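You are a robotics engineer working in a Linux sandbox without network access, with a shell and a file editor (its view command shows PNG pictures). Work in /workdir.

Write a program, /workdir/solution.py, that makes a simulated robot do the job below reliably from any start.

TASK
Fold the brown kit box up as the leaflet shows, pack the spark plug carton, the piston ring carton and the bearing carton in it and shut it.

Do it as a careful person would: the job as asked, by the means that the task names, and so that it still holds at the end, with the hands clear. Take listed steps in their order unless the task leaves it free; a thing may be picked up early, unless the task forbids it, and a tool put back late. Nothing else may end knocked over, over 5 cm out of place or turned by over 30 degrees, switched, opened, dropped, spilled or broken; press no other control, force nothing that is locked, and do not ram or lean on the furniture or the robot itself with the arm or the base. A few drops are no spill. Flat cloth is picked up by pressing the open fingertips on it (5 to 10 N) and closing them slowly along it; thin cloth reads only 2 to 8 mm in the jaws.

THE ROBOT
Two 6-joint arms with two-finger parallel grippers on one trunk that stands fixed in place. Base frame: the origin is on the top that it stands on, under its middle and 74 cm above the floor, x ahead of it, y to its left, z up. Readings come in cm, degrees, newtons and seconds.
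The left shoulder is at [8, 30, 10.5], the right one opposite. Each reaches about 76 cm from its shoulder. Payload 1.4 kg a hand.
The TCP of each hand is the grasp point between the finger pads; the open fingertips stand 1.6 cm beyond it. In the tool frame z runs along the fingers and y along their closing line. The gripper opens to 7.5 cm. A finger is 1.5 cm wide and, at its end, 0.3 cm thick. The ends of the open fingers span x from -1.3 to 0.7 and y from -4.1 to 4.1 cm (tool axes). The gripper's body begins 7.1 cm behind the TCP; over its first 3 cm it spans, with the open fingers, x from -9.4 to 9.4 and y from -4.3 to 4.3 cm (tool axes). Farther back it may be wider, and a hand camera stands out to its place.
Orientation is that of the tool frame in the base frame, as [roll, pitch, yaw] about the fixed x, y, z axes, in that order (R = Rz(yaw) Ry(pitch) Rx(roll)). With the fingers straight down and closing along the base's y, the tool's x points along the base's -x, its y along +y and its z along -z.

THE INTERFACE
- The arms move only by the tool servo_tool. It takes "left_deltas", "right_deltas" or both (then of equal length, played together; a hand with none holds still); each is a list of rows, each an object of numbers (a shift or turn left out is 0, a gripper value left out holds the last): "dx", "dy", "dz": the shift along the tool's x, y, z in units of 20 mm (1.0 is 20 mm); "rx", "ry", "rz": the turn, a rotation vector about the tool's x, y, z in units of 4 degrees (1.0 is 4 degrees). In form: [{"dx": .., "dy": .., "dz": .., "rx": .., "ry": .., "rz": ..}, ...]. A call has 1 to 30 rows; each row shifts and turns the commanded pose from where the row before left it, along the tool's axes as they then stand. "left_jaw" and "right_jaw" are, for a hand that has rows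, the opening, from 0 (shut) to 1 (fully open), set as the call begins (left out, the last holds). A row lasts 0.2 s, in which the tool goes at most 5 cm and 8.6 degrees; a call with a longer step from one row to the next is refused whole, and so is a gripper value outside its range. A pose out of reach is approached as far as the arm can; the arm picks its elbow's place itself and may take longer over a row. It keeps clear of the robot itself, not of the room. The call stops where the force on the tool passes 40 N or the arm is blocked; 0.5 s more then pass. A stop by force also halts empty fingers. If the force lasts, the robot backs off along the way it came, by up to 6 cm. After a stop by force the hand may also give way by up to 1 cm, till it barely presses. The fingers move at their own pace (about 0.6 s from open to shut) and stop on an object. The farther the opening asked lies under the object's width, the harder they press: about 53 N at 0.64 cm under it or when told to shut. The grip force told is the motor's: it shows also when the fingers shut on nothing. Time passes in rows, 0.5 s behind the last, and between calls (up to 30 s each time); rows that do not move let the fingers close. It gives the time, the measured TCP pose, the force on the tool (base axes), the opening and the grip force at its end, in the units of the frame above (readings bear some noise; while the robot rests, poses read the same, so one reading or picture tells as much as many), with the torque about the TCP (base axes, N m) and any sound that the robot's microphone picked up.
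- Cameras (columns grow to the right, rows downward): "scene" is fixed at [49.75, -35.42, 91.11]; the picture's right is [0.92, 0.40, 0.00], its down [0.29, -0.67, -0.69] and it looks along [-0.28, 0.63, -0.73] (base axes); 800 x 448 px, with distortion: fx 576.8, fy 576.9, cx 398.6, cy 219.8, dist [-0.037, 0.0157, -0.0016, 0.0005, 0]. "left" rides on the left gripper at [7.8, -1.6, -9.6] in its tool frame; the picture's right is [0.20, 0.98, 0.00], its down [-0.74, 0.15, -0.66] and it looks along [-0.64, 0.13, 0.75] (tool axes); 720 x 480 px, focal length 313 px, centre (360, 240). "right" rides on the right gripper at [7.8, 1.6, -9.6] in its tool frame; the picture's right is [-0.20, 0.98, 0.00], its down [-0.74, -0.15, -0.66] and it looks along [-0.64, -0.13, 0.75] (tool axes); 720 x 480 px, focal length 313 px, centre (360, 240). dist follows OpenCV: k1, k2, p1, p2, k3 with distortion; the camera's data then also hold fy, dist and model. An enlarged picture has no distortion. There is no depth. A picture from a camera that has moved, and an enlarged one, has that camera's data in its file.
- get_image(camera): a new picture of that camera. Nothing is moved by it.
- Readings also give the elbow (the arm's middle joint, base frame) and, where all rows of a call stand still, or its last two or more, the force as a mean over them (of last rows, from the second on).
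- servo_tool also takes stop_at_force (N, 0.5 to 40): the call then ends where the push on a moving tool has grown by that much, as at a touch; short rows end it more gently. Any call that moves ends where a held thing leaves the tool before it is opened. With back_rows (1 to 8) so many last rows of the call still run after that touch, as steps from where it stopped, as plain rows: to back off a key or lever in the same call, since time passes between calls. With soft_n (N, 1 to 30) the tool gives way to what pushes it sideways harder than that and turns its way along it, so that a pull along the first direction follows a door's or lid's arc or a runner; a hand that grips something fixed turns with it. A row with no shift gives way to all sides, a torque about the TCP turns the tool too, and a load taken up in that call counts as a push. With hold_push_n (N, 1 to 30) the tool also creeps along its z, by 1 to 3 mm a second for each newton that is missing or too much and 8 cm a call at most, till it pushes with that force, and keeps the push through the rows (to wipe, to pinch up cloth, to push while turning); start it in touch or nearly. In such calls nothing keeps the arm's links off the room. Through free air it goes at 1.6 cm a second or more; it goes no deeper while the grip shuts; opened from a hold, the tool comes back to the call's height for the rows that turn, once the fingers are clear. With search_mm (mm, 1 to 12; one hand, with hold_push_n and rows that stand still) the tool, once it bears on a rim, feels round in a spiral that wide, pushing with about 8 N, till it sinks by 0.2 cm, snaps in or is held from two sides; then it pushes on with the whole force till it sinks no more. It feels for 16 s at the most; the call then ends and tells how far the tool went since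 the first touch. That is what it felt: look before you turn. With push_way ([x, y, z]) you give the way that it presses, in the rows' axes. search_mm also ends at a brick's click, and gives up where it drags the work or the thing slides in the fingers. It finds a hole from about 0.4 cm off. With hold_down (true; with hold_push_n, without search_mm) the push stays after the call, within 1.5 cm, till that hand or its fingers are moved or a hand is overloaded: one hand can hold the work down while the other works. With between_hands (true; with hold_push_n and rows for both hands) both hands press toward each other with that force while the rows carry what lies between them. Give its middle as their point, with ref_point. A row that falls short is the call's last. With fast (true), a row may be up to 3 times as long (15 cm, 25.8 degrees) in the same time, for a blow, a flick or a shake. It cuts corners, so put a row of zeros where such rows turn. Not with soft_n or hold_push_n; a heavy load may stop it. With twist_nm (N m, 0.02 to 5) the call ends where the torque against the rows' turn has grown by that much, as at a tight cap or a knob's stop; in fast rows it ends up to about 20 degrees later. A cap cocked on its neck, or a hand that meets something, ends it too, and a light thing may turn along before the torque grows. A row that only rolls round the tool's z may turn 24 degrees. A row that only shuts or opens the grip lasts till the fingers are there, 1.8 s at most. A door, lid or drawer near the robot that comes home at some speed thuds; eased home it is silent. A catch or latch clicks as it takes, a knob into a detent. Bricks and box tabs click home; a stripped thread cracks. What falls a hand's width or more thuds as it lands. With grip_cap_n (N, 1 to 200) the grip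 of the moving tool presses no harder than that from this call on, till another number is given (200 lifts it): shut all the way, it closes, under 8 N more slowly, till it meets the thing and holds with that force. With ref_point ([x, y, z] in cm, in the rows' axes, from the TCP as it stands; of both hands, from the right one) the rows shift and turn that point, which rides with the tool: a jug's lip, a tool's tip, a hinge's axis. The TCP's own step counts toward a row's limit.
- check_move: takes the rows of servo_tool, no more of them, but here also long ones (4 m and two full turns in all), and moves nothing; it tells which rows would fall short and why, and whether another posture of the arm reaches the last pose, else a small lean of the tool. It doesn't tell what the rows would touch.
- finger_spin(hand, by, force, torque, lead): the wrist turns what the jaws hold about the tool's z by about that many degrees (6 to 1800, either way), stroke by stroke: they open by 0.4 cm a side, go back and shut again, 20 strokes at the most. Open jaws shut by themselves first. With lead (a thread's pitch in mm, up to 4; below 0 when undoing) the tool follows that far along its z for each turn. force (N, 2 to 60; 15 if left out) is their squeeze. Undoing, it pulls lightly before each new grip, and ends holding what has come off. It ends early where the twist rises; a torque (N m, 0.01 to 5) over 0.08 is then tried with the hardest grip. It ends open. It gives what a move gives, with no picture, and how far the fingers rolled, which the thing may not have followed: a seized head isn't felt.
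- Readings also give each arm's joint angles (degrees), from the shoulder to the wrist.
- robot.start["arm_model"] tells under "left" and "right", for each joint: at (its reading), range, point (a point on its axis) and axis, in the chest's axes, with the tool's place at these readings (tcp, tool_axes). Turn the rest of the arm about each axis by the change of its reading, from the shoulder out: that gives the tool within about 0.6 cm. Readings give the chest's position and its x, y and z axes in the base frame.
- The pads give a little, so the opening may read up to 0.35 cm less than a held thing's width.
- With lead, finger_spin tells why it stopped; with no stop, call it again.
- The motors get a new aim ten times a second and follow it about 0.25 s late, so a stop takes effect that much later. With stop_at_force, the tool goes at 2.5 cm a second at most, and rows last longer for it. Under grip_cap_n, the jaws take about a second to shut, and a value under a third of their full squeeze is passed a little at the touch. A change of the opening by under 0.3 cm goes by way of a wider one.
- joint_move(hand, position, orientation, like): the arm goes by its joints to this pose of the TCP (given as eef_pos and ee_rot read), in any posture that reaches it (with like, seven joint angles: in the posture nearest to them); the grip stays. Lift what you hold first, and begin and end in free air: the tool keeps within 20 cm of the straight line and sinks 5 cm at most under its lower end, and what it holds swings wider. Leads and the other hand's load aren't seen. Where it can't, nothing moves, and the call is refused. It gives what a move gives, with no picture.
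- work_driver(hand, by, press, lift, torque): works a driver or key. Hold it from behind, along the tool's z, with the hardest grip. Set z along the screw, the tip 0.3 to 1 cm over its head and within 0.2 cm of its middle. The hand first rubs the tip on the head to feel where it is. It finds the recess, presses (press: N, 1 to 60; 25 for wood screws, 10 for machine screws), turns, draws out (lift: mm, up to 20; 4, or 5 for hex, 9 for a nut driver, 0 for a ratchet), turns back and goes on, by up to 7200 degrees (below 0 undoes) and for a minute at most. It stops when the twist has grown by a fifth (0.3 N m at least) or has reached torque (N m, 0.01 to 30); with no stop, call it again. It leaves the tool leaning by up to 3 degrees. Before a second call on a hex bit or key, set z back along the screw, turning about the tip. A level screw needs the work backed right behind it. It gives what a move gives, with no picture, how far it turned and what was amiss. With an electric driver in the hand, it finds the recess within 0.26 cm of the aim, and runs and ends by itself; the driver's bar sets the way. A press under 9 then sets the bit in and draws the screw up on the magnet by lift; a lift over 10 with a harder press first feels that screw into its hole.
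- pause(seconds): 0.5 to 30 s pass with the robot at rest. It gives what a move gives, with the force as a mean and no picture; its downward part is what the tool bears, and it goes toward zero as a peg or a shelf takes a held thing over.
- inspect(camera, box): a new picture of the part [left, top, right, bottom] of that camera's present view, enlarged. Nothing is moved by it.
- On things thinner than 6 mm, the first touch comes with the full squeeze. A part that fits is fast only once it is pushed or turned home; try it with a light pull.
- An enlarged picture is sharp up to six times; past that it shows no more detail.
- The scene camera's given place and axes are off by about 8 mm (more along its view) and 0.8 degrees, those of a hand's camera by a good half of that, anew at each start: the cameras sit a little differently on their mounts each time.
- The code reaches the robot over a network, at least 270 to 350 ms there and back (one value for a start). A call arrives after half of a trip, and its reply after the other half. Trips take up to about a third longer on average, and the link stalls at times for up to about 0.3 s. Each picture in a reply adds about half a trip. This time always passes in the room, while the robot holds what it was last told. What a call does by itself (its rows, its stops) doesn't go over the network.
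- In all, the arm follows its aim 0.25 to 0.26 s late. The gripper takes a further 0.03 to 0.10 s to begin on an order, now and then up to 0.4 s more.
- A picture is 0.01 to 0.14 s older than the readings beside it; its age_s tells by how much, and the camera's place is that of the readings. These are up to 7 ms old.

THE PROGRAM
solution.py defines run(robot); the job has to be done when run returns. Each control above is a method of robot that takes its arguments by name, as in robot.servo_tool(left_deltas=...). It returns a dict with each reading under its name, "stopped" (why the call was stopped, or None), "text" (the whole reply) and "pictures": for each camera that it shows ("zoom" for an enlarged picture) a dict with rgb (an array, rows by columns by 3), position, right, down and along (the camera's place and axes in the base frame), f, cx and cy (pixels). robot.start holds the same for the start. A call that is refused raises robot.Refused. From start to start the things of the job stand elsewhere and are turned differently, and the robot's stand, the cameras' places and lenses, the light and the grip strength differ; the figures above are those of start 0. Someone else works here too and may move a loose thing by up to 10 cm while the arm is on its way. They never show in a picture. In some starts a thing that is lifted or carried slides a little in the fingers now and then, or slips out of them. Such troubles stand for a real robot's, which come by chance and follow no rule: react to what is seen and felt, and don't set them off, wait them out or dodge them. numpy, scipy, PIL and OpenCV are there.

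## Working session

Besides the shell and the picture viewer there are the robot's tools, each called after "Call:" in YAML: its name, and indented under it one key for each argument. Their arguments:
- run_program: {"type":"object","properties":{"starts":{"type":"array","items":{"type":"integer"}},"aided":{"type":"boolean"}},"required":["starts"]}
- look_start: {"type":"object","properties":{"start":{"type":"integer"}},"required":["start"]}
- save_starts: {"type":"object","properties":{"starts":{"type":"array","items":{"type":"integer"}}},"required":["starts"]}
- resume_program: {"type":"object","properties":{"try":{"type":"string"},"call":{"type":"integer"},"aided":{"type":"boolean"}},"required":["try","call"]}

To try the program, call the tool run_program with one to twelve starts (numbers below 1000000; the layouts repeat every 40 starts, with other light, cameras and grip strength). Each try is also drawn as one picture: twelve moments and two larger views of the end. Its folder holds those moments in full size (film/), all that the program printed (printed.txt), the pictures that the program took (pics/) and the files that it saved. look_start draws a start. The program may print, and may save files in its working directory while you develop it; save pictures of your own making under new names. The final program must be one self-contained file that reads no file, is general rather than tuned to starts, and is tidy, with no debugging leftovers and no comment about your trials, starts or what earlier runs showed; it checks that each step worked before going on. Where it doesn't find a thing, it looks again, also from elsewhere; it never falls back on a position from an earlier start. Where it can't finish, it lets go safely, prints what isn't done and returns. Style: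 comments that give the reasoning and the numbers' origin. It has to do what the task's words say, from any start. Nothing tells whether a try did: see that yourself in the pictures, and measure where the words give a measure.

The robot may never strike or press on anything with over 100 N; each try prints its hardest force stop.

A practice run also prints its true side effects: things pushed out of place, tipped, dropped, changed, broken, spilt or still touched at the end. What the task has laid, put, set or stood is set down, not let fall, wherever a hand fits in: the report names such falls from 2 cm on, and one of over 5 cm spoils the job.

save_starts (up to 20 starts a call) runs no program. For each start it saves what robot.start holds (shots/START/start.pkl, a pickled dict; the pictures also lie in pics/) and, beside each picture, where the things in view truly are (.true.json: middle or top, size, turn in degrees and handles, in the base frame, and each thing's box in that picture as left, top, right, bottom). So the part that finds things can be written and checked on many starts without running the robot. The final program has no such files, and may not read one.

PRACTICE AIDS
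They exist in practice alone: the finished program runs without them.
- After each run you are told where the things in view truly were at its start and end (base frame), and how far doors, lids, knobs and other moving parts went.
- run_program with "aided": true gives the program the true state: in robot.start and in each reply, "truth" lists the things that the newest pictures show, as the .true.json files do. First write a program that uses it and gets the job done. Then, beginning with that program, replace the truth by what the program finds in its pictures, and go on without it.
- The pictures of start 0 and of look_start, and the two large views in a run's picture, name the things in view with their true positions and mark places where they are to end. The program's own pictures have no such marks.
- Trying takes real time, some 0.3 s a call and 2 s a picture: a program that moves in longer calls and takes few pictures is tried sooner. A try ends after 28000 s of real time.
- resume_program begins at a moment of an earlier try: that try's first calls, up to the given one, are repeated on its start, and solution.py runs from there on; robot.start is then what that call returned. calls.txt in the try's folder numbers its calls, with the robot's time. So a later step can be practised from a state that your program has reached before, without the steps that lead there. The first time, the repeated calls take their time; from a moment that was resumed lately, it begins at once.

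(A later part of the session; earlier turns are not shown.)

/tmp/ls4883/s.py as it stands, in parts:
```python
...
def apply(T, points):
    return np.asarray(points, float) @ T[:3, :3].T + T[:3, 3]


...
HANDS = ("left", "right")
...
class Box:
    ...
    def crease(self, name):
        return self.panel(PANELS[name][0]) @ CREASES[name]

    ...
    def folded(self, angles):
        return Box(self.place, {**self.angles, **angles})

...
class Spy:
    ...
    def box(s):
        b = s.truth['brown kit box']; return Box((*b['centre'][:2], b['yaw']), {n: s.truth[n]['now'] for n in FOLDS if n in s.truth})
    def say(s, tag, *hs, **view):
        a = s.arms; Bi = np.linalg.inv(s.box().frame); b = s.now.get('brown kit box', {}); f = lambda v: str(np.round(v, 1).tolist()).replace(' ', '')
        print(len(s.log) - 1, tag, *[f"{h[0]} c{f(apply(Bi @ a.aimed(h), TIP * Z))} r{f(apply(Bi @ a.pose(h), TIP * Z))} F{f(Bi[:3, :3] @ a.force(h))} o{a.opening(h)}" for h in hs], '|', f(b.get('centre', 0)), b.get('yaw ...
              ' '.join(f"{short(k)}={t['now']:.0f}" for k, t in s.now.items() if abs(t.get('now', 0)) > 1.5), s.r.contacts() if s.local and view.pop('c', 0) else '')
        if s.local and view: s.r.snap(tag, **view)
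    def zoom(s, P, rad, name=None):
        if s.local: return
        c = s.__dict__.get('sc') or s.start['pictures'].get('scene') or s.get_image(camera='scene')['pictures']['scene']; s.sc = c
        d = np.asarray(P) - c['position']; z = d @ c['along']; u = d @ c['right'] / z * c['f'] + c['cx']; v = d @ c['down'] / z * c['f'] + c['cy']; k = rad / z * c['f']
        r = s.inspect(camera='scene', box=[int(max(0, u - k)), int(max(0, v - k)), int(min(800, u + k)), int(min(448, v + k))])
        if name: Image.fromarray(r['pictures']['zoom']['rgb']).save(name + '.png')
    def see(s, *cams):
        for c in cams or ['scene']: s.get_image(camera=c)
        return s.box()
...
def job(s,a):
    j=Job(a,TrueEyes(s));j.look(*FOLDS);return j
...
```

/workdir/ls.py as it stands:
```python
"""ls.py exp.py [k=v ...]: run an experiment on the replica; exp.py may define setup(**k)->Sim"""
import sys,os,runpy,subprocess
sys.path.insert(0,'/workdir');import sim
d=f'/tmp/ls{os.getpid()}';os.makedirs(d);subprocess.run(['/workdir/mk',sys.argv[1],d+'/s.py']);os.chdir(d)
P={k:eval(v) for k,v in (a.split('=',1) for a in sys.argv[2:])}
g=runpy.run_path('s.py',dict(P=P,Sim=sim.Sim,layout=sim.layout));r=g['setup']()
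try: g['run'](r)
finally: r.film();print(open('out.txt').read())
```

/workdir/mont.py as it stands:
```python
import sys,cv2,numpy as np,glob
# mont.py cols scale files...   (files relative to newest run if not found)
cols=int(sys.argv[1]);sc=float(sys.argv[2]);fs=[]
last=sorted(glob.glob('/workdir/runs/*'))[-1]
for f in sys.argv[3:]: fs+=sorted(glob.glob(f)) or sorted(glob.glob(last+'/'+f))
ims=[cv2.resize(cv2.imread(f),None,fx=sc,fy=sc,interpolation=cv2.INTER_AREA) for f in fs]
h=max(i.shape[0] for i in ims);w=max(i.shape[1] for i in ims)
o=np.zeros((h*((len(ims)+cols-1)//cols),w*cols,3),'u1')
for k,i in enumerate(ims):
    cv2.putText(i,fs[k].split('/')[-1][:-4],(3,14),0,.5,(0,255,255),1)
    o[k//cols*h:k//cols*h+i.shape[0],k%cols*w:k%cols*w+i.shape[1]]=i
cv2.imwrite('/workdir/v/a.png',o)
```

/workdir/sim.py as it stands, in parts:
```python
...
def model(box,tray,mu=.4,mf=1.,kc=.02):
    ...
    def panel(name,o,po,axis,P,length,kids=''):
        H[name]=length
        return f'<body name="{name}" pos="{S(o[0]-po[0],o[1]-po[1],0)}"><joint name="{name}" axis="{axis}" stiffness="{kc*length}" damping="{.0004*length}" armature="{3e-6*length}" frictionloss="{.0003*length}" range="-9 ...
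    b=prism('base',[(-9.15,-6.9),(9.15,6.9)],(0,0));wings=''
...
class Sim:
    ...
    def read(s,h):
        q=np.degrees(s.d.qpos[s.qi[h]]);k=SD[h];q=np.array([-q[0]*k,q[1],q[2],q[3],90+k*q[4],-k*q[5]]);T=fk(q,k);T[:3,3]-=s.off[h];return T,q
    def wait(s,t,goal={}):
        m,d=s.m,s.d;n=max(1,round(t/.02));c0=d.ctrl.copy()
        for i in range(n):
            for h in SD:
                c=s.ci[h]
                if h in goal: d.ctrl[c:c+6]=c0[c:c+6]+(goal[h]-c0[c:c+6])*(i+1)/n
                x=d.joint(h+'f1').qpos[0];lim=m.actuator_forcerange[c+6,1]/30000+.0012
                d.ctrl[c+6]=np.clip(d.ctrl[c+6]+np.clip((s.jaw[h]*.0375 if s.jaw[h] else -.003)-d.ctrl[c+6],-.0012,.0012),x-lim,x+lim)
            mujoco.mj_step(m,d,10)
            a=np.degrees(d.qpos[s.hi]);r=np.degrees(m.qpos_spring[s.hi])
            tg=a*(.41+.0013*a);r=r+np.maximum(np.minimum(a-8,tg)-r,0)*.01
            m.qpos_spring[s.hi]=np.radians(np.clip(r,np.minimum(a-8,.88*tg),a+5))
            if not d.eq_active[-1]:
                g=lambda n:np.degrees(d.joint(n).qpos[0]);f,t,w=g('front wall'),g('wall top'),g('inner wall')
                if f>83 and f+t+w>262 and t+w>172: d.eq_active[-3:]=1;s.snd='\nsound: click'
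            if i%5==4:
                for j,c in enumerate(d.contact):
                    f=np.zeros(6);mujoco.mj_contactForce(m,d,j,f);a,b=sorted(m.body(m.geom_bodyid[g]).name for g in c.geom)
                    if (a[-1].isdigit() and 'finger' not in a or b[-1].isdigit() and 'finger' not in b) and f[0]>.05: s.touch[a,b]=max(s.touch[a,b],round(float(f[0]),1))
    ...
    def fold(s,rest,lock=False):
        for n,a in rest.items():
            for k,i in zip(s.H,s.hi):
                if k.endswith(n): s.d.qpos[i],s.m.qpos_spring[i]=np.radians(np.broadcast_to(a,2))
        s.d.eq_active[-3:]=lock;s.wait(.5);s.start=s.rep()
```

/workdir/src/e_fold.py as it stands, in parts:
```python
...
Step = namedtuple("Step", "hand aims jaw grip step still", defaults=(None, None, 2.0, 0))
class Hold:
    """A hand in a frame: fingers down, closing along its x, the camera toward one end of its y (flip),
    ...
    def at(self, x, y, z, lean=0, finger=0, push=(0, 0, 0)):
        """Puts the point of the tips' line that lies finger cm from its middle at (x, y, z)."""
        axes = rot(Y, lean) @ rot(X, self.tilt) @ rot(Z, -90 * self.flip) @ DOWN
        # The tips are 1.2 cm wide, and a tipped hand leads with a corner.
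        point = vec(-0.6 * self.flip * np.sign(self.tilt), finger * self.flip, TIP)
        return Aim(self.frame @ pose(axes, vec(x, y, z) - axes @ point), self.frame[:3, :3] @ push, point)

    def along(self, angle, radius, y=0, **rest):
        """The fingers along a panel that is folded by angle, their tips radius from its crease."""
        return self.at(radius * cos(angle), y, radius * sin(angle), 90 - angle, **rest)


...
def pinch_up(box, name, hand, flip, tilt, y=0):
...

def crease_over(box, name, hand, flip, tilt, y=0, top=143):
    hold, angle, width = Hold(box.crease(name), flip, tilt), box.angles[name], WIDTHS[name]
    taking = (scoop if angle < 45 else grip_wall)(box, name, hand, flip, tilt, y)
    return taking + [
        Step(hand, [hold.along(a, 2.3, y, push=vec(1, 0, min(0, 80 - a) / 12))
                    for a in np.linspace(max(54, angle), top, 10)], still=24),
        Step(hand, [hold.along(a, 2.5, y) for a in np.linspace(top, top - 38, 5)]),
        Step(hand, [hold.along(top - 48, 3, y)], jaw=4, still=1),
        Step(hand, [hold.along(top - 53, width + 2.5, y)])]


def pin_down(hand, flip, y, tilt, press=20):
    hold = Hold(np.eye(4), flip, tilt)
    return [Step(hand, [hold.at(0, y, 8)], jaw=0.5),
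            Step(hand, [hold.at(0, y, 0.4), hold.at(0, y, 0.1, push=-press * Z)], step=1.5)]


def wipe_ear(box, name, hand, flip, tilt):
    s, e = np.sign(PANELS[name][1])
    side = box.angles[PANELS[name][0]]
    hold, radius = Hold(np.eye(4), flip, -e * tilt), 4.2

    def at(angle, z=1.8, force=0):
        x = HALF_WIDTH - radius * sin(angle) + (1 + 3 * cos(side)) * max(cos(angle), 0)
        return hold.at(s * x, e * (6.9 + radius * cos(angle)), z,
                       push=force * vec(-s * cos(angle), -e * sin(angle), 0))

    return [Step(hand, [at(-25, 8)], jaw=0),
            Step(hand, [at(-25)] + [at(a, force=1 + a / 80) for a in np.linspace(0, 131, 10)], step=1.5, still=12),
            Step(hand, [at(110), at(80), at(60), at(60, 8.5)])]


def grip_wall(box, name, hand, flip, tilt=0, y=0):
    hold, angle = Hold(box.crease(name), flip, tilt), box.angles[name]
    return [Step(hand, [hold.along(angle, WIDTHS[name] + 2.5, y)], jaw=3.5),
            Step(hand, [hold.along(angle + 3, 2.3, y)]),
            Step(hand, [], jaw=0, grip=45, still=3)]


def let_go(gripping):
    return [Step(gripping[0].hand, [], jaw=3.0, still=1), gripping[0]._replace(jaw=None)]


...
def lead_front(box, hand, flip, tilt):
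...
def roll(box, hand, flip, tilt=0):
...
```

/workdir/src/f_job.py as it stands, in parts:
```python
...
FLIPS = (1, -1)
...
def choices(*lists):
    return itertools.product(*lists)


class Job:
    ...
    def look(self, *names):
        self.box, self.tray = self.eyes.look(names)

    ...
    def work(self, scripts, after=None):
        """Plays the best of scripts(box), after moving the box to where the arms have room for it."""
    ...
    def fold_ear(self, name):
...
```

```bash
cd /workdir && cat > x/r6.py <<'E'
def setup():
    r=Sim((28.1,-6.2,7),(28.5,48,18));r.fold({'left side':73,'right side':68,'ear':80,'inner wall':13,'wall top':2});return r
def exp(s,a):
    j=job(s,a);j.look();k=[0]
    def scripts(b): return [pin_down('left',f,5,-t,25)+lead_front(b,'right',f2,0)+roll(b.folded({'front wall':25,'wall top':11,'inner wall':13}),'right',f2) for f in FLIPS for f2 in FLIPS for t in(35,)]
    def note(st):
        j.eyes.h=st.hand
        if st.hand=='left': k[0]=1
        elif k[0]:
            k[0]+=1
            if k[0]>4: s.see('left');s.say('st','right');s.zoom(apply(j.box.frame,(0,-7,4)),15,'z%02d'%k[0])
    j.eyes.note=note
    j.work(scripts);j.look('inner wall','wall top')
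E
python3 ls.py x/r6.py | cut -c1-200; ./mk x/r6.py
```

```text
1 look | [28.1,-6.2,0.1] 7  rfe=80 rs=68 rbe=80 wt=2 lbe=80 ls=73 iw=13 lfe=80 
2 look | [28.1,-6.2,0.1] 7  rfe=80 rs=68 rbe=80 wt=2 lbe=80 ls=73 iw=13 lfe=80 
9 st r c[0.0,-9.5,8.0] r[-0.1,-9.8,7.7] F[-0.7,-1.2,-2.0] o-0.01 | [28.1,-6.3,1.2] 7 9 lfe=80 lbe=80 ls=73 rfe=80 rbe=80 rs=68 iw=25 wt=20 fw=48 bw=9 
11 st r c[0.0,-12.4,5.2] r[-0.2,-12.0,4.7] F[0.0,4.2,-2.4] o-0.05 | [28.5,-7.8,0.8] 6 5 lfe=80 lbe=80 ls=73 rfe=80 rbe=80 rs=68 iw=12 wt=6 fw=26 bw=5 
13 st r c[0.0,-12.3,5.2] r[-0.2,-12.2,4.7] F[0.4,1.7,-1.8] o3.0 | [28.5,-7.9,0.1] 6  lfe=80 lbe=80 ls=73 rfe=80 rbe=80 rs=68 iw=16 wt=10 fw=24 
15 st r c[0.1,-15.2,8.8] r[0.3,-15.3,8.4] F[-2.7,3.2,-2.7] o3.0 | [28.5,-7.9,0.1] 6  lfe=80 lbe=80 ls=73 rfe=80 rbe=80 rs=68 iw=16 wt=9 fw=22 
17 st r c[0.1,-16.5,7.5] r[0.1,-16.6,7.1] F[-3.7,4.0,-2.3] o-0.02 | [28.5,-7.9,0.1] 6  lfe=80 lbe=80 ls=73 rfe=80 rbe=80 rs=68 iw=16 wt=9 fw=22 
19 st r c[-0.2,-8.2,8.5] r[-0.2,-8.2,8.7] F[5.2,-4.6,1.9] o-0.02 | [28.5,-7.9,0.1] 6  lfe=80 lbe=80 ls=73 rfe=80 rbe=80 rs=68 iw=17 wt=16 fw=4 
21 st r c[-0.1,-9.3,6.6] r[-0.2,-9.3,6.6] F[1.5,0.9,3.0] o4.8 | [28.5,-7.9,0.1] 6  lfe=80 lbe=80 ls=73 rfe=80 rbe=80 rs=68 iw=17 wt=16 fw=4 
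23 st r c[-0.2,-5.4,3.7] r[-0.4,-5.2,3.8] F[-1.5,-1.3,-2.6] o4.8 | [28.5,-7.9,0.1] 6  lfe=80 lbe=80 ls=73 rfe=80 rbe=80 rs=68 iw=17 wt=16 fw=4 
25 st r c[-0.1,-4.4,3.1] r[-0.2,-4.2,3.0] F[-5.3,-2.5,-1.9] o4.8 | [28.5,-7.9,0.1] 6  lfe=80 lbe=80 ls=73 rfe=80 rbe=80 rs=68 iw=17 wt=16 fw=4 
27 st r c[0.2,-3.2,2.4] r[0.2,-2.9,2.3] F[-5.1,-3.3,-2.0] o3.2 | [28.5,-7.9,0.1] 6  lfe=80 lbe=80 ls=73 rfe=80 rbe=80 rs=68 iw=17 wt=16 fw=4 
29 st r c[0.5,-2.7,2.0] r[0.5,-2.7,1.9] F[-4.8,-4.0,-1.6] o0.3 | [28.5,-7.9,0.1] 6  lfe=80 lbe=80 ls=73 rfe=80 rbe=80 rs=68 iw=17 wt=16 fw=4 
31 st r c[-0.1,-4.9,2.4] r[0.1,-4.8,2.6] F[4.5,3.5,1.0] o3.0 | [28.5,-7.9,0.1] 6  lfe=80 lbe=80 ls=73 rfe=79 rbe=80 rs=68 iw=17 wt=16 fw=4 
33 st r c[-0.1,-4.9,8.6] r[0.2,-4.7,8.8] F[-1.9,0.2,-3.1] o3.0 | [28.5,-7.9,0.1] 6  lfe=80 lbe=80 ls=73 rfe=79 rbe=80 rs=68 iw=17 wt=16 fw=4 
34 look | [28.5,-7.9,0.1] 6  rfe=79 fw=4 rs=68 rbe=80 wt=16 lbe=80 ls=73 iw=17 lfe=80 
clock 37.07999999999935
```

Call:
resume_program:
  try: "031_start15"
  call: 159
  aided: true

```text
start 15: the program ran to its end; ended at 436 s after 49 calls; force stops 0; side effects: kit tray was pushed out of place; kit box is still touched; kit box inner is still touched; picture: runs/032_start15/film.png
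truly, at the start (base frame, cm): brown kit box middle [27.0, -10.2, 0.2], turned 138.0 degrees; spark plug carton middle [29.8, 34.4, 1.5], turned 13.0 degrees; brown kit box inside top [26.8, -10.3, 0.3], turned 138.0 degrees; piston ring carton middle [31.6, 26.9, 1.3], turned 13.0 degrees; bearing carton middle [33.6, 18.7, 1.4], turned 13.0 degrees; spares tray middle [31.7, 26.5, 0.5], turned 13.0 degrees; brown kit box left back ear middle [29.3, -25.2, 0.2], turned to 0.0 degrees (shut 90.0, open 0.0); brown kit box left side middle [35.7, -18.2, 0.2], turned to -0.0 degrees (shut 90.0, open 0.0); brown kit box left lid wing middle [22.1, -31.4, 0.2], turned to 0.0 degrees (shut 90.0, open 0.0); brown kit box left front ear middle [42.1, -11.1, 0.2], turned to -0.0 degrees (shut 90.0, open 0.0); brown kit box back wall middle [20.5, -17.3, 0.2], turned to -0.0 degrees (shut 90.0, open 0.0); brown kit box lid middle [14.4, -24.0, 0.2], turned to 0.0 degrees (shut 90.0, open 0.0); brown kit box front wall middle [33.4, -3.1, 0.2], turned to -0.0 degrees (shut 90.0, open 0.0); brown kit box inner wall middle [37.4, 1.3, 0.2], turned to 0.0 degrees (shut 90.0, open 0.0); brown kit box right front ear middle [24.6, 4.7, 0.2], turned to -0.0 degrees (shut 90.0, open 0.0); brown kit box wall top middle [35.4, -0.9, 0.2], turned to -0.0 degrees (shut 90.0, open 0.0)
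truly, at the end (base frame, cm): brown kit box middle [28.1, -6.2, 0.1], turned 7.0 degrees; spark plug carton middle [26.0, 55.6, 1.5], turned 18.0 degrees; brown kit box inside top [28.1, -6.0, 0.3], turned 7.0 degrees; piston ring carton middle [28.4, 48.2, 1.3], turned 18.0 degrees; bearing carton middle [30.9, 40.2, 1.4], turned 18.0 degrees; brown kit box inner wall middle [28.8, -11.9, 7.9], turned to 31.9 degrees (shut 90.0, open 0.0); brown kit box back wall middle [26.9, 3.3, 0.2], turned to 0.3 degrees (shut 90.0, open 0.0); brown kit box wall top middle [29.0, -13.8, 5.7], turned to 20.8 degrees (shut 90.0, open 0.0); brown kit box left back ear middle [20.1, 0.0, 3.5], turned to 79.6 degrees (shut 90.0, open 0.0); brown kit box right back ear middle [34.3, 1.7, 3.5], turned to 79.1 degrees (shut 90.0, open 0.0); brown kit box front wall middle [29.0, -13.5, 2.8], turned to 81.0 degrees (shut 90.0, open 0.0); brown kit box left front ear middle [21.9, -13.8, 3.5], turned to 86.5 degrees (shut 90.0, open 0.0); brown kit box right front ear middle [36.0, -12.0, 3.5], turned to 86.6 degrees (shut 90.0, open 0.0); brown kit box left side middle [18.3, -7.4, 2.7], turned to 73.3 degrees (shut 90.0, open 0.0); brown kit box right side middle [37.9, -5.0, 2.7], turned to 73.6 degrees (shut 90.0, open 0.0); brown kit box lid middle [25.8, 12.3, 0.2], turned to -0.3 degrees (shut 90.0, open 0.0)
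truly, parts that move: brown kit box left back ear turns from 90 (shut) to 0 (open) degrees: 0 at the start, -8.2 to 143.8 on the way, 79.6 at the end; brown kit box left side turns from 90 (shut) to 0 (open) degrees: -0 at the start, -0 to 140.1 on the way, 73.3 at the end; brown kit box left lid wing turns from 90 (shut) to 0 (open) degrees: 0 at the start, 0 to 0.6 on the way, 0.5 at the end; brown kit box left front ear turns from 90 (shut) to 0 (open) degrees: -0 at the start, -8 to 144.8 on the way, 86.5 at the end; brown kit box back wall turns from 90 (shut) to 0 (open) degrees: -0 at the start, -7.3 to 1.9 on the way, 0.3 at the end; brown kit box lid turns from 90 (shut) to 0 (open) degrees: 0 at the start, -0.3 to 5.2 on the way, -0.3 at the end; brown kit box front wall turns from 90 (shut) to 0 (open) degrees: -0 at the start, -0.4 to 98.1 on the way, 81 at the end; brown kit box inner wall turns from 90 (shut) to 0 (open) degrees: 0 at the start, 0 to 45.6 on the way, 31.9 at the end
```

```bash
cd /workdir; ./pr | cut -c1-200; tail -1 $(ls -d runs/* | tail -1)/calls.txt
```

```text
3 look | [28.1,-6.2,0.2] 7.0  rfe=84 wt=2 rs=68 ls=73 lfe=80 rbe=79 lbe=80 iw=13 
4 look | [28.1,-6.2,0.2] 7.0  rfe=84 wt=2 rs=68 ls=73 lfe=80 rbe=79 lbe=80 iw=13 
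11 st r c[0.0,-9.6,8.0] r[0.0,-9.9,8.1] F[-1.2,-1.9,-1.8] o0.23 | [28.1,-6.2,0.4] 7.0 2 iw=30 bw=2 wt=11 fw=57 lbe=80 rbe=79 rfe=84 lfe=80 ls=73 rs=68 
14 st r c[0.0,-14.0,5.2] r[0.0,-13.9,5.2] F[-1.5,3.1,-1.9] o0.23 | [28.1,-6.2,0.1] 7.0  iw=14 wt=2 lbe=80 fw=34 rbe=79 rfe=84 lfe=80 ls=73 rs=68 
17 st r c[0.0,-14.0,5.2] r[-0.1,-13.9,5.2] F[-0.4,1.1,0.0] o3.02 | [28.1,-6.2,0.1] 7.0  iw=14 wt=2 lbe=80 fw=29 rbe=79 lfe=80 rfe=84 ls=73 rs=68 
20 st r c[0.0,-17.0,8.8] r[-0.2,-17.1,9.0] F[-2.0,2.2,-0.7] o3.02 | [28.1,-6.2,0.1] 7.0  iw=14 lbe=80 rbe=79 wt=2 ls=73 rs=68 fw=29 rfe=84 lfe=80 
23 st r c[0.0,-18.2,7.5] r[-0.1,-18.3,7.8] F[-3.0,1.6,-0.4] o0.0 | [28.1,-6.2,0.1] 7.0  iw=14 lbe=80 rbe=79 wt=2 ls=73 rs=68 fw=29 lfe=80 rfe=84 
26 st r c[-0.1,-9.9,8.5] r[-0.2,-10.4,8.3] F[2.0,-3.4,-0.7] o0.0 | [28.1,-6.2,0.1] 7.0  iw=22 wt=7 lbe=80 fw=60 rbe=79 lfe=80 rfe=84 ls=73 rs=68 
29 st r c[-0.1,-11.1,6.6] r[-0.2,-11.3,6.9] F[-0.1,0.0,2.6] o4.81 | [28.1,-6.2,0.1] 7.0  iw=24 wt=7 fw=64 lbe=80 rbe=79 lfe=81 rfe=84 ls=73 rs=68 
32 st r c[-0.1,-7.2,3.7] r[-0.0,-6.2,5.7] F[-1.2,-2.2,5.4] o4.82 | [28.1,-6.2,0.1] 7.0  wt=21 iw=41 fw=97 lbe=80 rbe=79 rfe=113 lfe=115 ls=72 rs=71 
35 st r c[-0.0,-6.1,3.1] r[-0.0,-6.1,5.9] F[-1.0,-7.0,14.5] o4.79 | [28.1,-6.2,0.1] 7.0  wt=24 iw=42 fw=98 lbe=80 rbe=79 rfe=117 lfe=119 ls=71 rs=73 
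38 st r c[0.4,-4.9,2.4] r[-0.1,-5.3,6.2] F[0.4,-7.1,22.4] o3.22 | [28.1,-6.2,0.1] 7.0  wt=27 iw=44 fw=98 lbe=80 rbe=79 rfe=120 lfe=122 ls=73 rs=74 
41 st r c[0.6,-4.4,2.0] r[0.0,-3.8,6.2] F[-1.0,-3.0,22.2] o0.31 | [28.1,-6.2,0.1] 7.0  iw=45 wt=30 fw=98 lbe=80 rbe=79 lfe=126 rfe=128 ls=74 rs=73 
44 st r c[0.0,-6.6,2.4] r[0.2,-3.2,6.4] F[-0.7,6.0,18.9] o2.93 | [28.1,-6.2,0.1] 7.0  iw=46 wt=32 fw=97 lbe=80 rbe=79 rfe=128 lfe=127 ls=74 rs=74 
47 st r c[0.0,-6.6,8.6] r[-0.1,-6.7,9.6] F[-0.7,0.4,1.7] o3.01 | [28.1,-6.2,0.1] 7.0  iw=32 wt=21 lbe=80 rbe=79 fw=81 lfe=86 rfe=87 ls=73 rs=74 
49 look | [28.1,-6.2,0.1] 7.0  rfe=87 wt=21 rs=74 ls=73 fw=81 lfe=86 rbe=79 lbe=80 iw=32 
clock 433.8
208 435.3 s get_image
```

```bash
cd /workdir && ls runs/032_start15/pics | head -50 | tr '\n' ' '; python3 mont.py 3 .55 z05.png z10.png z13.png $(ls runs/032_start15/pics/*left.png | sed -n '3p;8p;11p')
```

```text
201_scene.json 201_scene.png 202_scene.json 202_scene.png 203_left.json 203_left.png 204_right.json 204_right.png 205_scene.json 205_scene.png 213_left.json 213_left.png 214_zoom.json 214_zoom.png 216_left.json 216_left.png 217_zoom.json 217_zoom.png 219_left.json 219_left.png 220_zoom.json 220_zoom.png 222_left.json 222_left.png 223_zoom.json 223_zoom.png 225_left.json 225_left.png 226_zoom.json 226_zoom.png 228_left.json 228_left.png 229_zoom.json 229_zoom.png 231_left.json 231_left.png 232_zoom.json 232_zoom.png 234_left.json 234_left.png 235_zoom.json 235_zoom.png 238_left.json 238_left.png 239_zoom.json 239_zoom.png 241_left.json 241_left.png 242_zoom.json 242_zoom.png 
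```

View /workdir/v/a.png

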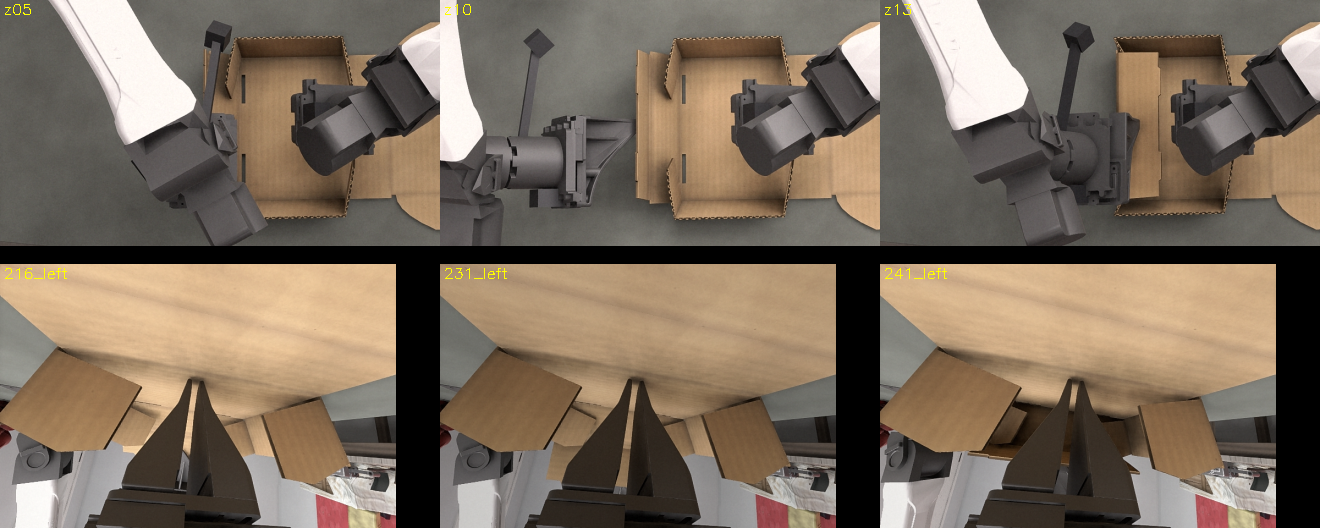

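```bash
cd /workdir && python3 - <<'E'
s=open('sim.py').read()
s=s.replace('frictionloss="{.0003*length}"','frictionloss="{.0014*length}" solimpfriction=".999 .9999 .001" solreffriction=".004 1"')
s=s.replace("tg=a*(.41+.0013*a);r=r+np.maximum(np.minimum(a-8,tg)-r,0)*.01","tg=a*(.44+.0011*a)-4.5;r=r+np.maximum(np.minimum(a-14,tg)-r,0)*.01").replace("np.clip(r,np.minimum(a-8,.88*tg),a+5)","np.clip(r,np.minimum(a-14,.88*tg),a+16)")
open('sim.py','w').write(s)
s=open('src/e_fold.py').read()
s=s.replace('''def let_go(''','''def set_upright(box, name, hand, flip, tilt):
    start, hold = grip_wall(box, name, hand, flip, tilt), Hold(box.crease(name), flip, tilt)
    return start + [Step(hand, [hold.along(95, 2.3, push=-4 * Z)], still=5),
                    Step(hand, [hold.along(88, 2.3)], jaw=3.5, still=1), Step(hand, [hold.along(88, 8)])]


def let_go(''')
open('src/e_fold.py','w').write(s)
s=open('x/r6.py').read()
s=s.replace("j.look();k=[0]","""k=[0]
    for n in('left side','right side'): j.work(lambda b:[set_upright(b,n,*w) for w in choices(HANDS,FLIPS,(0,20,-20,35,-35))]);j.look(n)""")
s=s.replace("if k[0]>4: s.see('left');s.say('st','right');s.zoom(apply(j.box.frame,(0,-7,4)),15,'z%02d'%k[0])","if k[0]>10: s.see('left');s.say('st','right')").replace("'front wall':25,'wall top':11,'inner wall':13","'front wall':28,'wall top':3,'inner wall':14")
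open('x/r6.py','w').write(s)
E
python3 ls.py x/r6.py | cut -c1-200; ./mk x/r6.py
```

```text
1 look | [28.1,-6.2,0.1] 7  rfe=80 lfe=80 wt=2 rs=68 lbe=80 ls=73 iw=13 rbe=80 
8 look | [29.3,-6.1,0.2] 7  rfe=80 lfe=80 wt=3 rs=68 lbe=80 ls=77 iw=13 rbe=80 rlw=2 
goal [28. -4. 10.] [3.89] here 0.9
15 look | [27.9,-4.5,0.2] 11  rfe=80 lfe=80 wt=3 rs=68 lbe=80 ls=76 iw=13 rbe=80 rlw=2 
22 look | [26.0,-4.4,0.1] 11  rfe=80 lfe=80 wt=2 rs=71 lbe=80 ls=73 iw=13 rbe=80 rlw=2 
35 st r c[-0.1,-10.1,6.6] r[-0.2,-9.8,7.9] F[0.6,-1.3,8.8] o4.78 | [26.5,-5.3,0.1] 9  lfe=80 lbe=80 ls=73 rfe=80 rbe=80 rs=71 rlw=2 iw=54 wt=51 fw=2 
37 st r c[-0.2,-6.2,3.7] r[-0.1,-5.3,5.1] F[-2.6,-1.9,3.7] o4.78 | [26.4,-5.3,0.1] 9  lfe=84 lbe=80 ls=73 rfe=84 rbe=80 rs=71 rlw=2 iw=74 wt=74 fw=11 
39 st r c[-0.1,-5.1,3.1] r[-0.2,-4.7,4.0] F[-5.4,-3.6,4.1] o4.79 | [26.4,-5.4,0.1] 9  lfe=87 lbe=80 ls=73 rfe=87 rbe=80 rs=71 rlw=2 iw=76 wt=78 fw=14 
41 st r c[0.3,-3.9,2.4] r[-0.2,-5.1,3.2] F[-4.8,-6.7,4.5] o3.21 | [26.4,-5.3,0.1] 9  lfe=91 lbe=80 ls=73 rfe=91 rbe=80 rs=71 rlw=2 iw=77 wt=79 fw=21 
43 st r c[0.5,-3.4,2.0] r[-0.1,-6.3,2.9] F[-3.9,-9.5,5.7] o0.34 | [26.4,-5.3,0.1] 9  lfe=98 lbe=80 ls=73 rfe=97 rbe=80 rs=71 rlw=2 iw=78 wt=80 fw=24 
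45 st r c[-0.0,-5.6,2.5] r[-0.2,-5.6,3.4] F[4.3,4.6,6.7] o3.0 | [26.4,-5.3,0.1] 9  lfe=86 lbe=80 ls=73 rfe=86 rbe=80 rs=70 rlw=2 iw=76 wt=77 fw=13 
47 st r c[-0.0,-5.6,8.6] r[0.4,-5.8,8.7] F[-1.6,-0.4,-3.0] o3.0 | [26.4,-5.3,0.1] 9  lfe=84 lbe=80 ls=73 rfe=84 rbe=80 rs=70 rlw=2 iw=39 wt=40 fw=19 
48 look | [26.4,-5.3,0.1] 9  rfe=84 lfe=84 fw=19 wt=40 rs=70 lbe=80 ls=73 iw=39 rbe=80 rlw=2 
clock 62.16000000003
```

Call:
resume_program:
  try: "031_start15"
  call: 159
  aided: true

```text
start 15: the program ran to its end; ended at 452 s after 44 calls; force stops 0; side effects: kit tray was pushed out of place; kit box is still touched; kit box inner is still touched; picture: runs/033_start15/film.png
truly, at the start (base frame, cm): brown kit box middle [27.0, -10.2, 0.2], turned 138.0 degrees; spark plug carton middle [29.8, 34.4, 1.5], turned 13.0 degrees; brown kit box inside top [26.8, -10.3, 0.3], turned 138.0 degrees; piston ring carton middle [31.6, 26.9, 1.3], turned 13.0 degrees; bearing carton middle [33.6, 18.7, 1.4], turned 13.0 degrees; spares tray middle [31.7, 26.5, 0.5], turned 13.0 degrees; brown kit box left back ear middle [29.3, -25.2, 0.2], turned to 0.0 degrees (shut 90.0, open 0.0); brown kit box left side middle [35.7, -18.2, 0.2], turned to -0.0 degrees (shut 90.0, open 0.0); brown kit box left lid wing middle [22.1, -31.4, 0.2], turned to 0.0 degrees (shut 90.0, open 0.0); brown kit box left front ear middle [42.1, -11.1, 0.2], turned to -0.0 degrees (shut 90.0, open 0.0); brown kit box back wall middle [20.5, -17.3, 0.2], turned to -0.0 degrees (shut 90.0, open 0.0); brown kit box lid middle [14.4, -24.0, 0.2], turned to 0.0 degrees (shut 90.0, open 0.0); brown kit box front wall middle [33.4, -3.1, 0.2], turned to -0.0 degrees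 (shut 90.0, open 0.0); brown kit box inner wall middle [37.4, 1.3, 0.2], turned to 0.0 degrees (shut 90.0, open 0.0); brown kit box right front ear middle [24.6, 4.7, 0.2], turned to -0.0 degrees (shut 90.0, open 0.0); brown kit box wall top middle [35.4, -0.9, 0.2], turned to -0.0 degrees (shut 90.0, open 0.0)
truly, at the end (base frame, cm): brown kit box middle [27.7, -6.2, 0.1], turned 9.0 degrees; spark plug carton middle [26.0, 55.6, 1.5], turned 18.0 degrees; brown kit box inside top [27.7, -6.0, 0.3], turned 9.0 degrees; piston ring carton middle [28.4, 48.2, 1.3], turned 18.0 degrees; bearing carton middle [30.9, 40.2, 1.4], turned 18.0 degrees; brown kit box back wall middle [26.2, 3.3, 0.2], turned to 0.4 degrees (shut 90.0, open 0.0); brown kit box inner wall middle [29.1, -15.1, 7.1], turned to 58.7 degrees (shut 90.0, open 0.0); brown kit box left back ear middle [20.0, -0.2, 3.2], turned to 79.6 degrees (shut 90.0, open 0.0); brown kit box wall top middle [29.3, -16.4, 4.6], turned to 14.4 degrees (shut 90.0, open 0.0); brown kit box right back ear middle [33.1, 1.9, 3.1], turned to 79.0 degrees (shut 90.0, open 0.0); brown kit box front wall middle [29.0, -14.7, 2.2], turned to 51.5 degrees (shut 90.0, open 0.0); brown kit box left front ear middle [22.2, -14.2, 3.2], turned to 81.2 degrees (shut 90.0, open 0.0); brown kit box right front ear middle [35.2, -12.0, 3.1], turned to 84.1 degrees (shut 90.0, open 0.0); brown kit box left side middle [18.3, -7.7, 2.8], turned to 82.2 degrees (shut 90.0, open 0.0); brown kit box right side middle [37.0, -4.7, 2.8], turned to 83.9 degrees (shut 90.0, open 0.0); brown kit box lid middle [24.8, 12.2, 0.2], turned to -0.5 degrees (shut 90.0, open 0.0)
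truly, parts that move: brown kit box left back ear turns from 90 (shut) to 0 (open) degrees: 0 at the start, 0 to 79.7 on the way, 79.6 at the end; brown kit box left side turns from 90 (shut) to 0 (open) degrees: -0 at the start, -0 to 92 on the way, 82.2 at the end; brown kit box left lid wing turns from 90 (shut) to 0 (open) degrees: 0 at the start, 0 to 0.5 on the way, 0.5 at the end; brown kit box left front ear turns from 90 (shut) to 0 (open) degrees: -0 at the start, -0 to 100.3 on the way, 81.2 at the end; brown kit box back wall turns from 90 (shut) to 0 (open) degrees: -0 at the start, -0.4 to 0.4 on the way, 0.4 at the end; brown kit box lid turns from 90 (shut) to 0 (open) degrees: 0 at the start, -0.5 to 0 on the way, -0.5 at the end; brown kit box front wall turns from 90 (shut) to 0 (open) degrees: -0 at the start, -0.3 to 92.2 on the way, 51.5 at the end; brown kit box inner wall turns from 90 (shut) to 0 (open) degrees: 0 at the start, 0 to 107.2 on the way, 58.7 at the end
```

```bash
cd /workdir; ./pr | cut -c1-200; tail -1 $(ls -d runs/* | tail -1)/calls.txt
```

```text
3 look | [28.1,-6.2,0.2] 7.0  wt=2 rs=68 lfe=80 rfe=84 ls=73 lbe=80 iw=13 rbe=79 
11 look | [28.4,-6.3,0.2] 8.0  wt=2 rs=68 lfe=80 rfe=84 ls=82 lbe=80 iw=13 rbe=79 
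18 look | [27.7,-6.3,0.2] 9.0  wt=2 rs=84 lfe=80 rfe=84 ls=82 lbe=80 iw=13 
31 st r c[-0.1,-11.2,6.6] r[-0.2,-11.6,6.5] F[-1.3,0.6,1.8] o4.81 | [27.7,-6.2,0.1] 9.0  iw=23 wt=7 fw=63 lbe=80 rbe=79 rfe=85 lfe=83 ls=80 rs=84 
33 st r c[-0.1,-7.2,3.7] r[-0.1,-6.7,5.4] F[-1.7,-4.1,5.5] o4.82 | [27.7,-6.2,0.1] 9.0  wt=34 iw=38 fw=92 lbe=80 rbe=79 rfe=107 lfe=100 ls=79 rs=82 
35 st r c[-0.0,-6.2,3.1] r[-0.1,-6.8,5.4] F[0.0,-8.3,13.6] o4.79 | [27.7,-6.2,0.1] 9.0  wt=28 iw=59 fw=92 lbe=80 rbe=79 rfe=105 lfe=99 ls=79 rs=82 
37 st r c[0.3,-5.0,2.4] r[-0.1,-6.0,5.7] F[-0.2,-5.3,19.3] o3.17 | [27.7,-6.2,0.1] 9.0  wt=29 iw=66 fw=92 lbe=80 rbe=79 rfe=103 lfe=99 ls=80 rs=82 
39 st r c[0.6,-4.5,2.0] r[-0.1,-6.4,5.3] F[-0.6,-6.0,19.8] o1.39 | [27.7,-6.2,0.1] 9.0  wt=18 iw=107 fw=91 lbe=80 rbe=79 rfe=92 lfe=91 ls=83 rs=83 
41 st r c[-0.0,-6.7,2.4] r[-0.1,-6.3,4.1] F[0.2,1.1,5.2] o3.02 | [27.7,-6.2,0.1] 9.0  wt=28 iw=104 fw=89 lbe=80 lfe=89 rfe=89 rbe=79 ls=84 rs=84 
43 st r c[-0.0,-6.7,8.6] r[-0.3,-7.0,8.9] F[-1.0,-0.6,-1.4] o3.02 | [27.7,-6.2,0.1] 9.0  iw=59 lbe=80 wt=14 rbe=79 fw=52 lfe=81 rfe=84 ls=82 rs=84 
44 look | [27.7,-6.2,0.1] 9.0  wt=14 rs=84 lfe=81 rfe=84 ls=82 lbe=80 iw=59 fw=52 rbe=79 
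clock 450.8
203 451.6 s get_image
```

```bash
cd /workdir
sed -i 's/y=0, top=143/y=0, top=155/; s/top - 38, 5/108, 5/; s/top - 48, 3/96, 3/; s/top - 53, width/90, width/' src/e_fold.py; sed -i 's/> 79:/> 86:/' src/f_job.py
cat > x/r7.py <<'E'
def setup():
    r=Sim((28,-7,0),(28.5,48,18));r.fold({'side':74});return r
def exp(s,a):
    j=job(s,a)
    j.eyes.note=lambda st:(setattr(j.eyes,'h',st.hand),st.still==24 and (s.see(st.hand),s.say(f'top M{np.linalg.norm(s.last[st.hand+"_ft_torque"]):.2f}',st.hand),s.zoom(apply(j.box.frame,(0,0,4)),22)))
    ways = [(hand, flip, tilt, y) for tilt, y, hand, flip in choices((0, -20, 20), (0, -3, 3), HANDS, FLIPS)]
    for n in('left side','right side'): j.work(lambda box: [crease_over(box, n, *way) for way in ways]);j.look(n)
E
time python3 ls.py x/r7.py | cut -c1-200; ./mk x/r7.py
```

```text
1 look | [28.0,-7.0,0.1] 0  rs=74 ls=74 
goal [28. -7. 20.] [4.96] here -0.6
8 look | [27.7,-7.4,0.2] 21  rs=74 ls=76 
15 top M4.31 l c[-10.1,0.4,-1.9] r[-9.2,-0.6,2.3] F[-4.9,7.5,19.2] o1.6 | [31.1,-5.9,0.7] 24 3 lfe=-5 lbe=-5 ls=126 rs=74 rlw=3 
19 look | [28.9,-7.4,0.2] 21  lbe=-3 rlw=4 lfe=-2 rs=74 ls=78 
25 top M2.25 l c[8.6,4.4,-1.7] r[8.3,2.4,0.8] F[-1.8,-1.7,12.6] o0.21 | [26.8,-8.8,0.3] 17 1 ls=74 rfe=-12 rbe=-14 rs=151 rlw=2 fw=-2 
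29 look | [28.2,-8.1,0.2] 21  rfe=-2 rlw=2 llw=4 rs=90 rbe=-2 ls=74 
clock 51.280000000016706

real	0m13.560s
user	0m13.245s
sys	0m0.424s
```

Call:
resume_program:
  try: "027_start15"
  call: 72
  aided: true

```text
start 15: the program ran to its end; ended at 235 s after 33 calls; force stops 0; side effects: kit tray was pushed out of place; picture: runs/034_start15/film.png
truly, at the start (base frame, cm): brown kit box middle [27.0, -10.2, 0.2], turned 138.0 degrees; spark plug carton middle [29.8, 34.4, 1.5], turned 13.0 degrees; brown kit box inside top [26.8, -10.3, 0.3], turned 138.0 degrees; piston ring carton middle [31.6, 26.9, 1.3], turned 13.0 degrees; bearing carton middle [33.6, 18.7, 1.4], turned 13.0 degrees; spares tray middle [31.7, 26.5, 0.5], turned 13.0 degrees; brown kit box left back ear middle [29.3, -25.2, 0.2], turned to 0.0 degrees (shut 90.0, open 0.0); brown kit box left side middle [35.7, -18.2, 0.2], turned to -0.0 degrees (shut 90.0, open 0.0); brown kit box left lid wing middle [22.1, -31.4, 0.2], turned to 0.0 degrees (shut 90.0, open 0.0); brown kit box left front ear middle [42.1, -11.1, 0.2], turned to -0.0 degrees (shut 90.0, open 0.0); brown kit box back wall middle [20.5, -17.3, 0.2], turned to -0.0 degrees (shut 90.0, open 0.0); brown kit box lid middle [14.4, -24.0, 0.2], turned to 0.0 degrees (shut 90.0, open 0.0); brown kit box front wall middle [33.4, -3.1, 0.2], turned to -0.0 degrees (shut 90.0, open 0.0); brown kit box inner wall middle [37.4, 1.3, 0.2], turned to 0.0 degrees (shut 90.0, open 0.0); brown kit box right front ear middle [24.6, 4.7, 0.2], turned to -0.0 degrees (shut 90.0, open 0.0); brown kit box wall top middle [35.4, -0.9, 0.2], turned to -0.0 degrees (shut 90.0, open 0.0)
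truly, at the end (base frame, cm): brown kit box middle [26.5, -7.4, 0.2], turned 19.0 degrees; spark plug carton middle [26.0, 55.6, 1.5], turned 18.0 degrees; brown kit box inside top [26.5, -7.2, 0.3], turned 19.0 degrees; piston ring carton middle [28.4, 48.2, 1.3], turned 18.0 degrees; bearing carton middle [30.9, 40.2, 1.4], turned 18.0 degrees; brown kit box right side middle [35.2, -4.3, 2.8], turned to 90.3 degrees (shut 90.0, open 0.0); brown kit box right back ear middle [33.2, 4.8, 2.8], turned to -23.7 degrees (shut 90.0, open 0.0); brown kit box right front ear middle [39.3, -12.7, 2.8], turned to -23.5 degrees (shut 90.0, open 0.0); brown kit box back wall middle [23.4, 1.7, 0.2], turned to -0.0 degrees (shut 90.0, open 0.0); brown kit box front wall middle [29.7, -16.4, 0.2], turned to -0.0 degrees (shut 90.0, open 0.0); brown kit box right lid wing middle [30.3, 14.0, 0.2], turned to 0.7 degrees (shut 90.0, open 0.0); brown kit box left side middle [17.8, -10.4, 2.8], turned to 88.0 degrees (shut 90.0, open 0.0); brown kit box lid middle [20.4, 10.2, 0.2], turned to 0.0 degrees (shut 90.0, open 0.0); brown kit box inner wall middle [31.7, -22.0, 0.2], turned to 0.0 degrees (shut 90.0, open 0.0); brown kit box wall top middle [30.7, -19.2, 0.2], turned to 0.1 degrees (shut 90.0, open 0.0); brown kit box left back ear middle [13.9, -1.9, 2.8], turned to -16.5 degrees (shut 90.0, open 0.0)
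truly, parts that move: brown kit box left back ear turns from 90 (shut) to 0 (open) degrees: 0 at the start, -35.7 to 0 on the way, -16.5 at the end; brown kit box left side turns from 90 (shut) to 0 (open) degrees: -0 at the start, -0 to 150.2 on the way, 88 at the end; brown kit box left lid wing turns from 90 (shut) to 0 (open) degrees: 0 at the start, 0 to 0.2 on the way, 0.2 at the end; brown kit box left front ear turns from 90 (shut) to 0 (open) degrees: -0 at the start, -35.3 to -0 on the way, -16.3 at the end; brown kit box back wall turns from 90 (shut) to 0 (open) degrees: -0 at the start, -0.8 to 0.8 on the way, -0 at the end; brown kit box lid turns from 90 (shut) to 0 (open) degrees: 0 at the start, -0.1 to 0.3 on the way, 0 at the end; brown kit box front wall turns from 90 (shut) to 0 (open) degrees: -0 at the start, -0 to 0.5 on the way, -0 at the end; brown kit box inner wall turns from 90 (shut) to 0 (open) degrees: 0 at the start, 0 to 0 on the way, 0 at the end
```

```bash
cd /workdir; ./pr | cut -c1-200; tail -1 $(ls -d runs/* | tail -1)/calls.txt
```

```text
3 look | [28.1,-6.9,0.2] 0.0  ls=73 rs=74 
goal [28. -7. 20.] [4.76] here -0.6
11 look | [27.6,-6.8,0.2] 20.0  ls=76 rs=73 
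17 top M0.31 l c[-5.9,0.6,-1.9] r[-6.0,-0.0,1.0] F[-0.4,0.4,7.3] o0.22 | [27.4,-7.7,0.2] 18.0  ls=150 lbe=-35 lfe=-35 rs=73 
22 look | [27.3,-7.1,0.2] 20.0  ls=89 lbe=-16 rs=73 lfe=-16 
28 top M0.26 l c[6.7,3.4,-1.6] r[6.9,2.9,1.0] F[-1.0,0.6,8.3] o0.22 | [27.0,-7.2,0.2] 18.0  rs=154 rbe=-48 rfe=-48 ls=88 lbe=-16 
33 look | [26.5,-7.4,0.2] 19.0  ls=88 lbe=-16 rbe=-24 rs=90 rfe=-24 
clock 234.6
105 234.9 s get_image
```

```bash
cd /workdir && python3 - <<'E'
s=open('src/e_fold.py').read()
s=s.replace("""    return [Step(hand, [at(-25, 8)], jaw=0),
            Step(hand, [at(-25)] + [at(a, force=1 + a / 80) for a in np.linspace(0, 131, 10)]""","""    start = min(box.angles[name], 60) - 28
    return [Step(hand, [at(start, 8)], jaw=0),
            Step(hand, [at(start)] + [at(a, force=1 + a / 80) for a in np.linspace(start + 20, 133, 10)]""")
open('src/e_fold.py','w').write(s)
E
cat > x/r8.py <<'E'
def setup():
    r=Sim((26.5,-7.4,19),(28.5,48,18));r.fold({'side':(89,85),'ear':-20});return r
def exp(s,a):
    j=job(s,a);j.eyes.verbose=0
    j.work(lambda b:[pinch_up(b,'inner wall',h,f,0) for f in FLIPS for h in HANDS]);j.look('inner wall','wall top')
    for n in('left back ear','right back ear','left front ear','right front ear'): j.fold_ear(n)
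    for n in('left side','right side'): j.work(lambda b:[set_upright(b,n,*w) for w in choices(HANDS,FLIPS,(0,20,-20,35,-35))]);j.look(n)
    def scripts(b): return [pin_down('left',f,5,-t,25)+lead_front(b,'right',f2,0)+roll(b.folded({'front wall':28,'wall top':3,'inner wall':14}),'right',f2) for f in FLIPS for f2 in FLIPS for t in(35,)]
    k=[0]
    def note(st):
        j.eyes.h=st.hand
        if st.hand=='left': k[0]=1
        elif k[0]:
            k[0]+=1
            if k[0]>10: s.see('left');s.say('st','right')
    j.eyes.note=note
    j.work(scripts);j.look('inner wall','wall top')
E
./mk x/r8.py
```

```text
(no output)
```

Call:
resume_program:
  try: "034_start15"
  call: 105
  aided: true

```text
start 15: the program ran to its end; ended at 526 s after 137 calls; force stops 0; side effects: kit tray was pushed out of place; kit box is still touched; picture: runs/035_start15/film.png
truly, at the start (base frame, cm): brown kit box middle [27.0, -10.2, 0.2], turned 138.0 degrees; spark plug carton middle [29.8, 34.4, 1.5], turned 13.0 degrees; brown kit box inside top [26.8, -10.3, 0.3], turned 138.0 degrees; piston ring carton middle [31.6, 26.9, 1.3], turned 13.0 degrees; bearing carton middle [33.6, 18.7, 1.4], turned 13.0 degrees; spares tray middle [31.7, 26.5, 0.5], turned 13.0 degrees; brown kit box left back ear middle [29.3, -25.2, 0.2], turned to 0.0 degrees (shut 90.0, open 0.0); brown kit box left side middle [35.7, -18.2, 0.2], turned to -0.0 degrees (shut 90.0, open 0.0); brown kit box left lid wing middle [22.1, -31.4, 0.2], turned to 0.0 degrees (shut 90.0, open 0.0); brown kit box left front ear middle [42.1, -11.1, 0.2], turned to -0.0 degrees (shut 90.0, open 0.0); brown kit box back wall middle [20.5, -17.3, 0.2], turned to -0.0 degrees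 (shut 90.0, open 0.0); brown kit box lid middle [14.4, -24.0, 0.2], turned to 0.0 degrees (shut 90.0, open 0.0); brown kit box front wall middle [33.4, -3.1, 0.2], turned to -0.0 degrees (shut 90.0, open 0.0); brown kit box inner wall middle [37.4, 1.3, 0.2], turned to 0.0 degrees (shut 90.0, open 0.0); brown kit box right front ear middle [24.6, 4.7, 0.2], turned to -0.0 degrees (shut 90.0, open 0.0); brown kit box wall top middle [35.4, -0.9, 0.2], turned to -0.0 degrees (shut 90.0, open 0.0)
truly, at the end (base frame, cm): brown kit box middle [27.6, 2.5, 0.1], turned 14.0 degrees; spark plug carton middle [26.0, 55.6, 1.5], turned 18.0 degrees; brown kit box inside top [27.6, 2.7, 0.3], turned 14.0 degrees; piston ring carton middle [28.4, 48.2, 1.3], turned 18.0 degrees; bearing carton middle [30.9, 40.2, 1.4], turned 18.0 degrees; brown kit box back wall middle [25.3, 11.8, 0.2], turned to 0.4 degrees (shut 90.0, open 0.0); brown kit box right back ear middle [32.0, 10.7, 2.7], turned to 84.3 degrees (shut 90.0, open 0.0); brown kit box left back ear middle [16.1, 9.4, 2.8], turned to 12.4 degrees (shut 90.0, open 0.0); brown kit box right front ear middle [35.2, -2.5, 2.7], turned to 86.7 degrees (shut 90.0, open 0.0); brown kit box front wall middle [29.9, -6.8, 0.4], turned to 6.1 degrees (shut 90.0, open 0.0); brown kit box left side middle [17.8, 0.1, 2.6], turned to 68.8 degrees (shut 90.0, open 0.0); brown kit box wall top middle [30.6, -9.7, 0.8], turned to 5.0 degrees (shut 90.0, open 0.0); brown kit box right side middle [36.5, 4.7, 2.8], turned to 91.1 degrees (shut 90.0, open 0.0); brown kit box inner wall middle [31.2, -11.9, 2.5], turned to 29.1 degrees (shut 90.0, open 0.0); brown kit box left front ear middle [20.7, -8.9, 2.9], turned to 13.0 degrees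 (shut 90.0, open 0.0); brown kit box lid middle [23.1, 20.6, 0.2], turned to -0.5 degrees (shut 90.0, open 0.0)
truly, parts that move: brown kit box left back ear turns from 90 (shut) to 0 (open) degrees: 0 at the start, -35.7 to 30.6 on the way, 12.4 at the end; brown kit box left side turns from 90 (shut) to 0 (open) degrees: -0 at the start, -0 to 150.2 on the way, 68.8 at the end; brown kit box left lid wing turns from 90 (shut) to 0 (open) degrees: 0 at the start, 0 to 0.5 on the way, 0.5 at the end; brown kit box left front ear turns from 90 (shut) to 0 (open) degrees: -0 at the start, -35.3 to 29.6 on the way, 13 at the end; brown kit box back wall turns from 90 (shut) to 0 (open) degrees: -0 at the start, -9.2 to 8.4 on the way, 0.4 at the end; brown kit box lid turns from 90 (shut) to 0 (open) degrees: 0 at the start, -0.5 to 6.7 on the way, -0.5 at the end; brown kit box front wall turns from 90 (shut) to 0 (open) degrees: -0 at the start, -2.7 to 20.8 on the way, 6.1 at the end; brown kit box inner wall turns from 90 (shut) to 0 (open) degrees: 0 at the start, 0 to 57.5 on the way, 29.1 at the end
```

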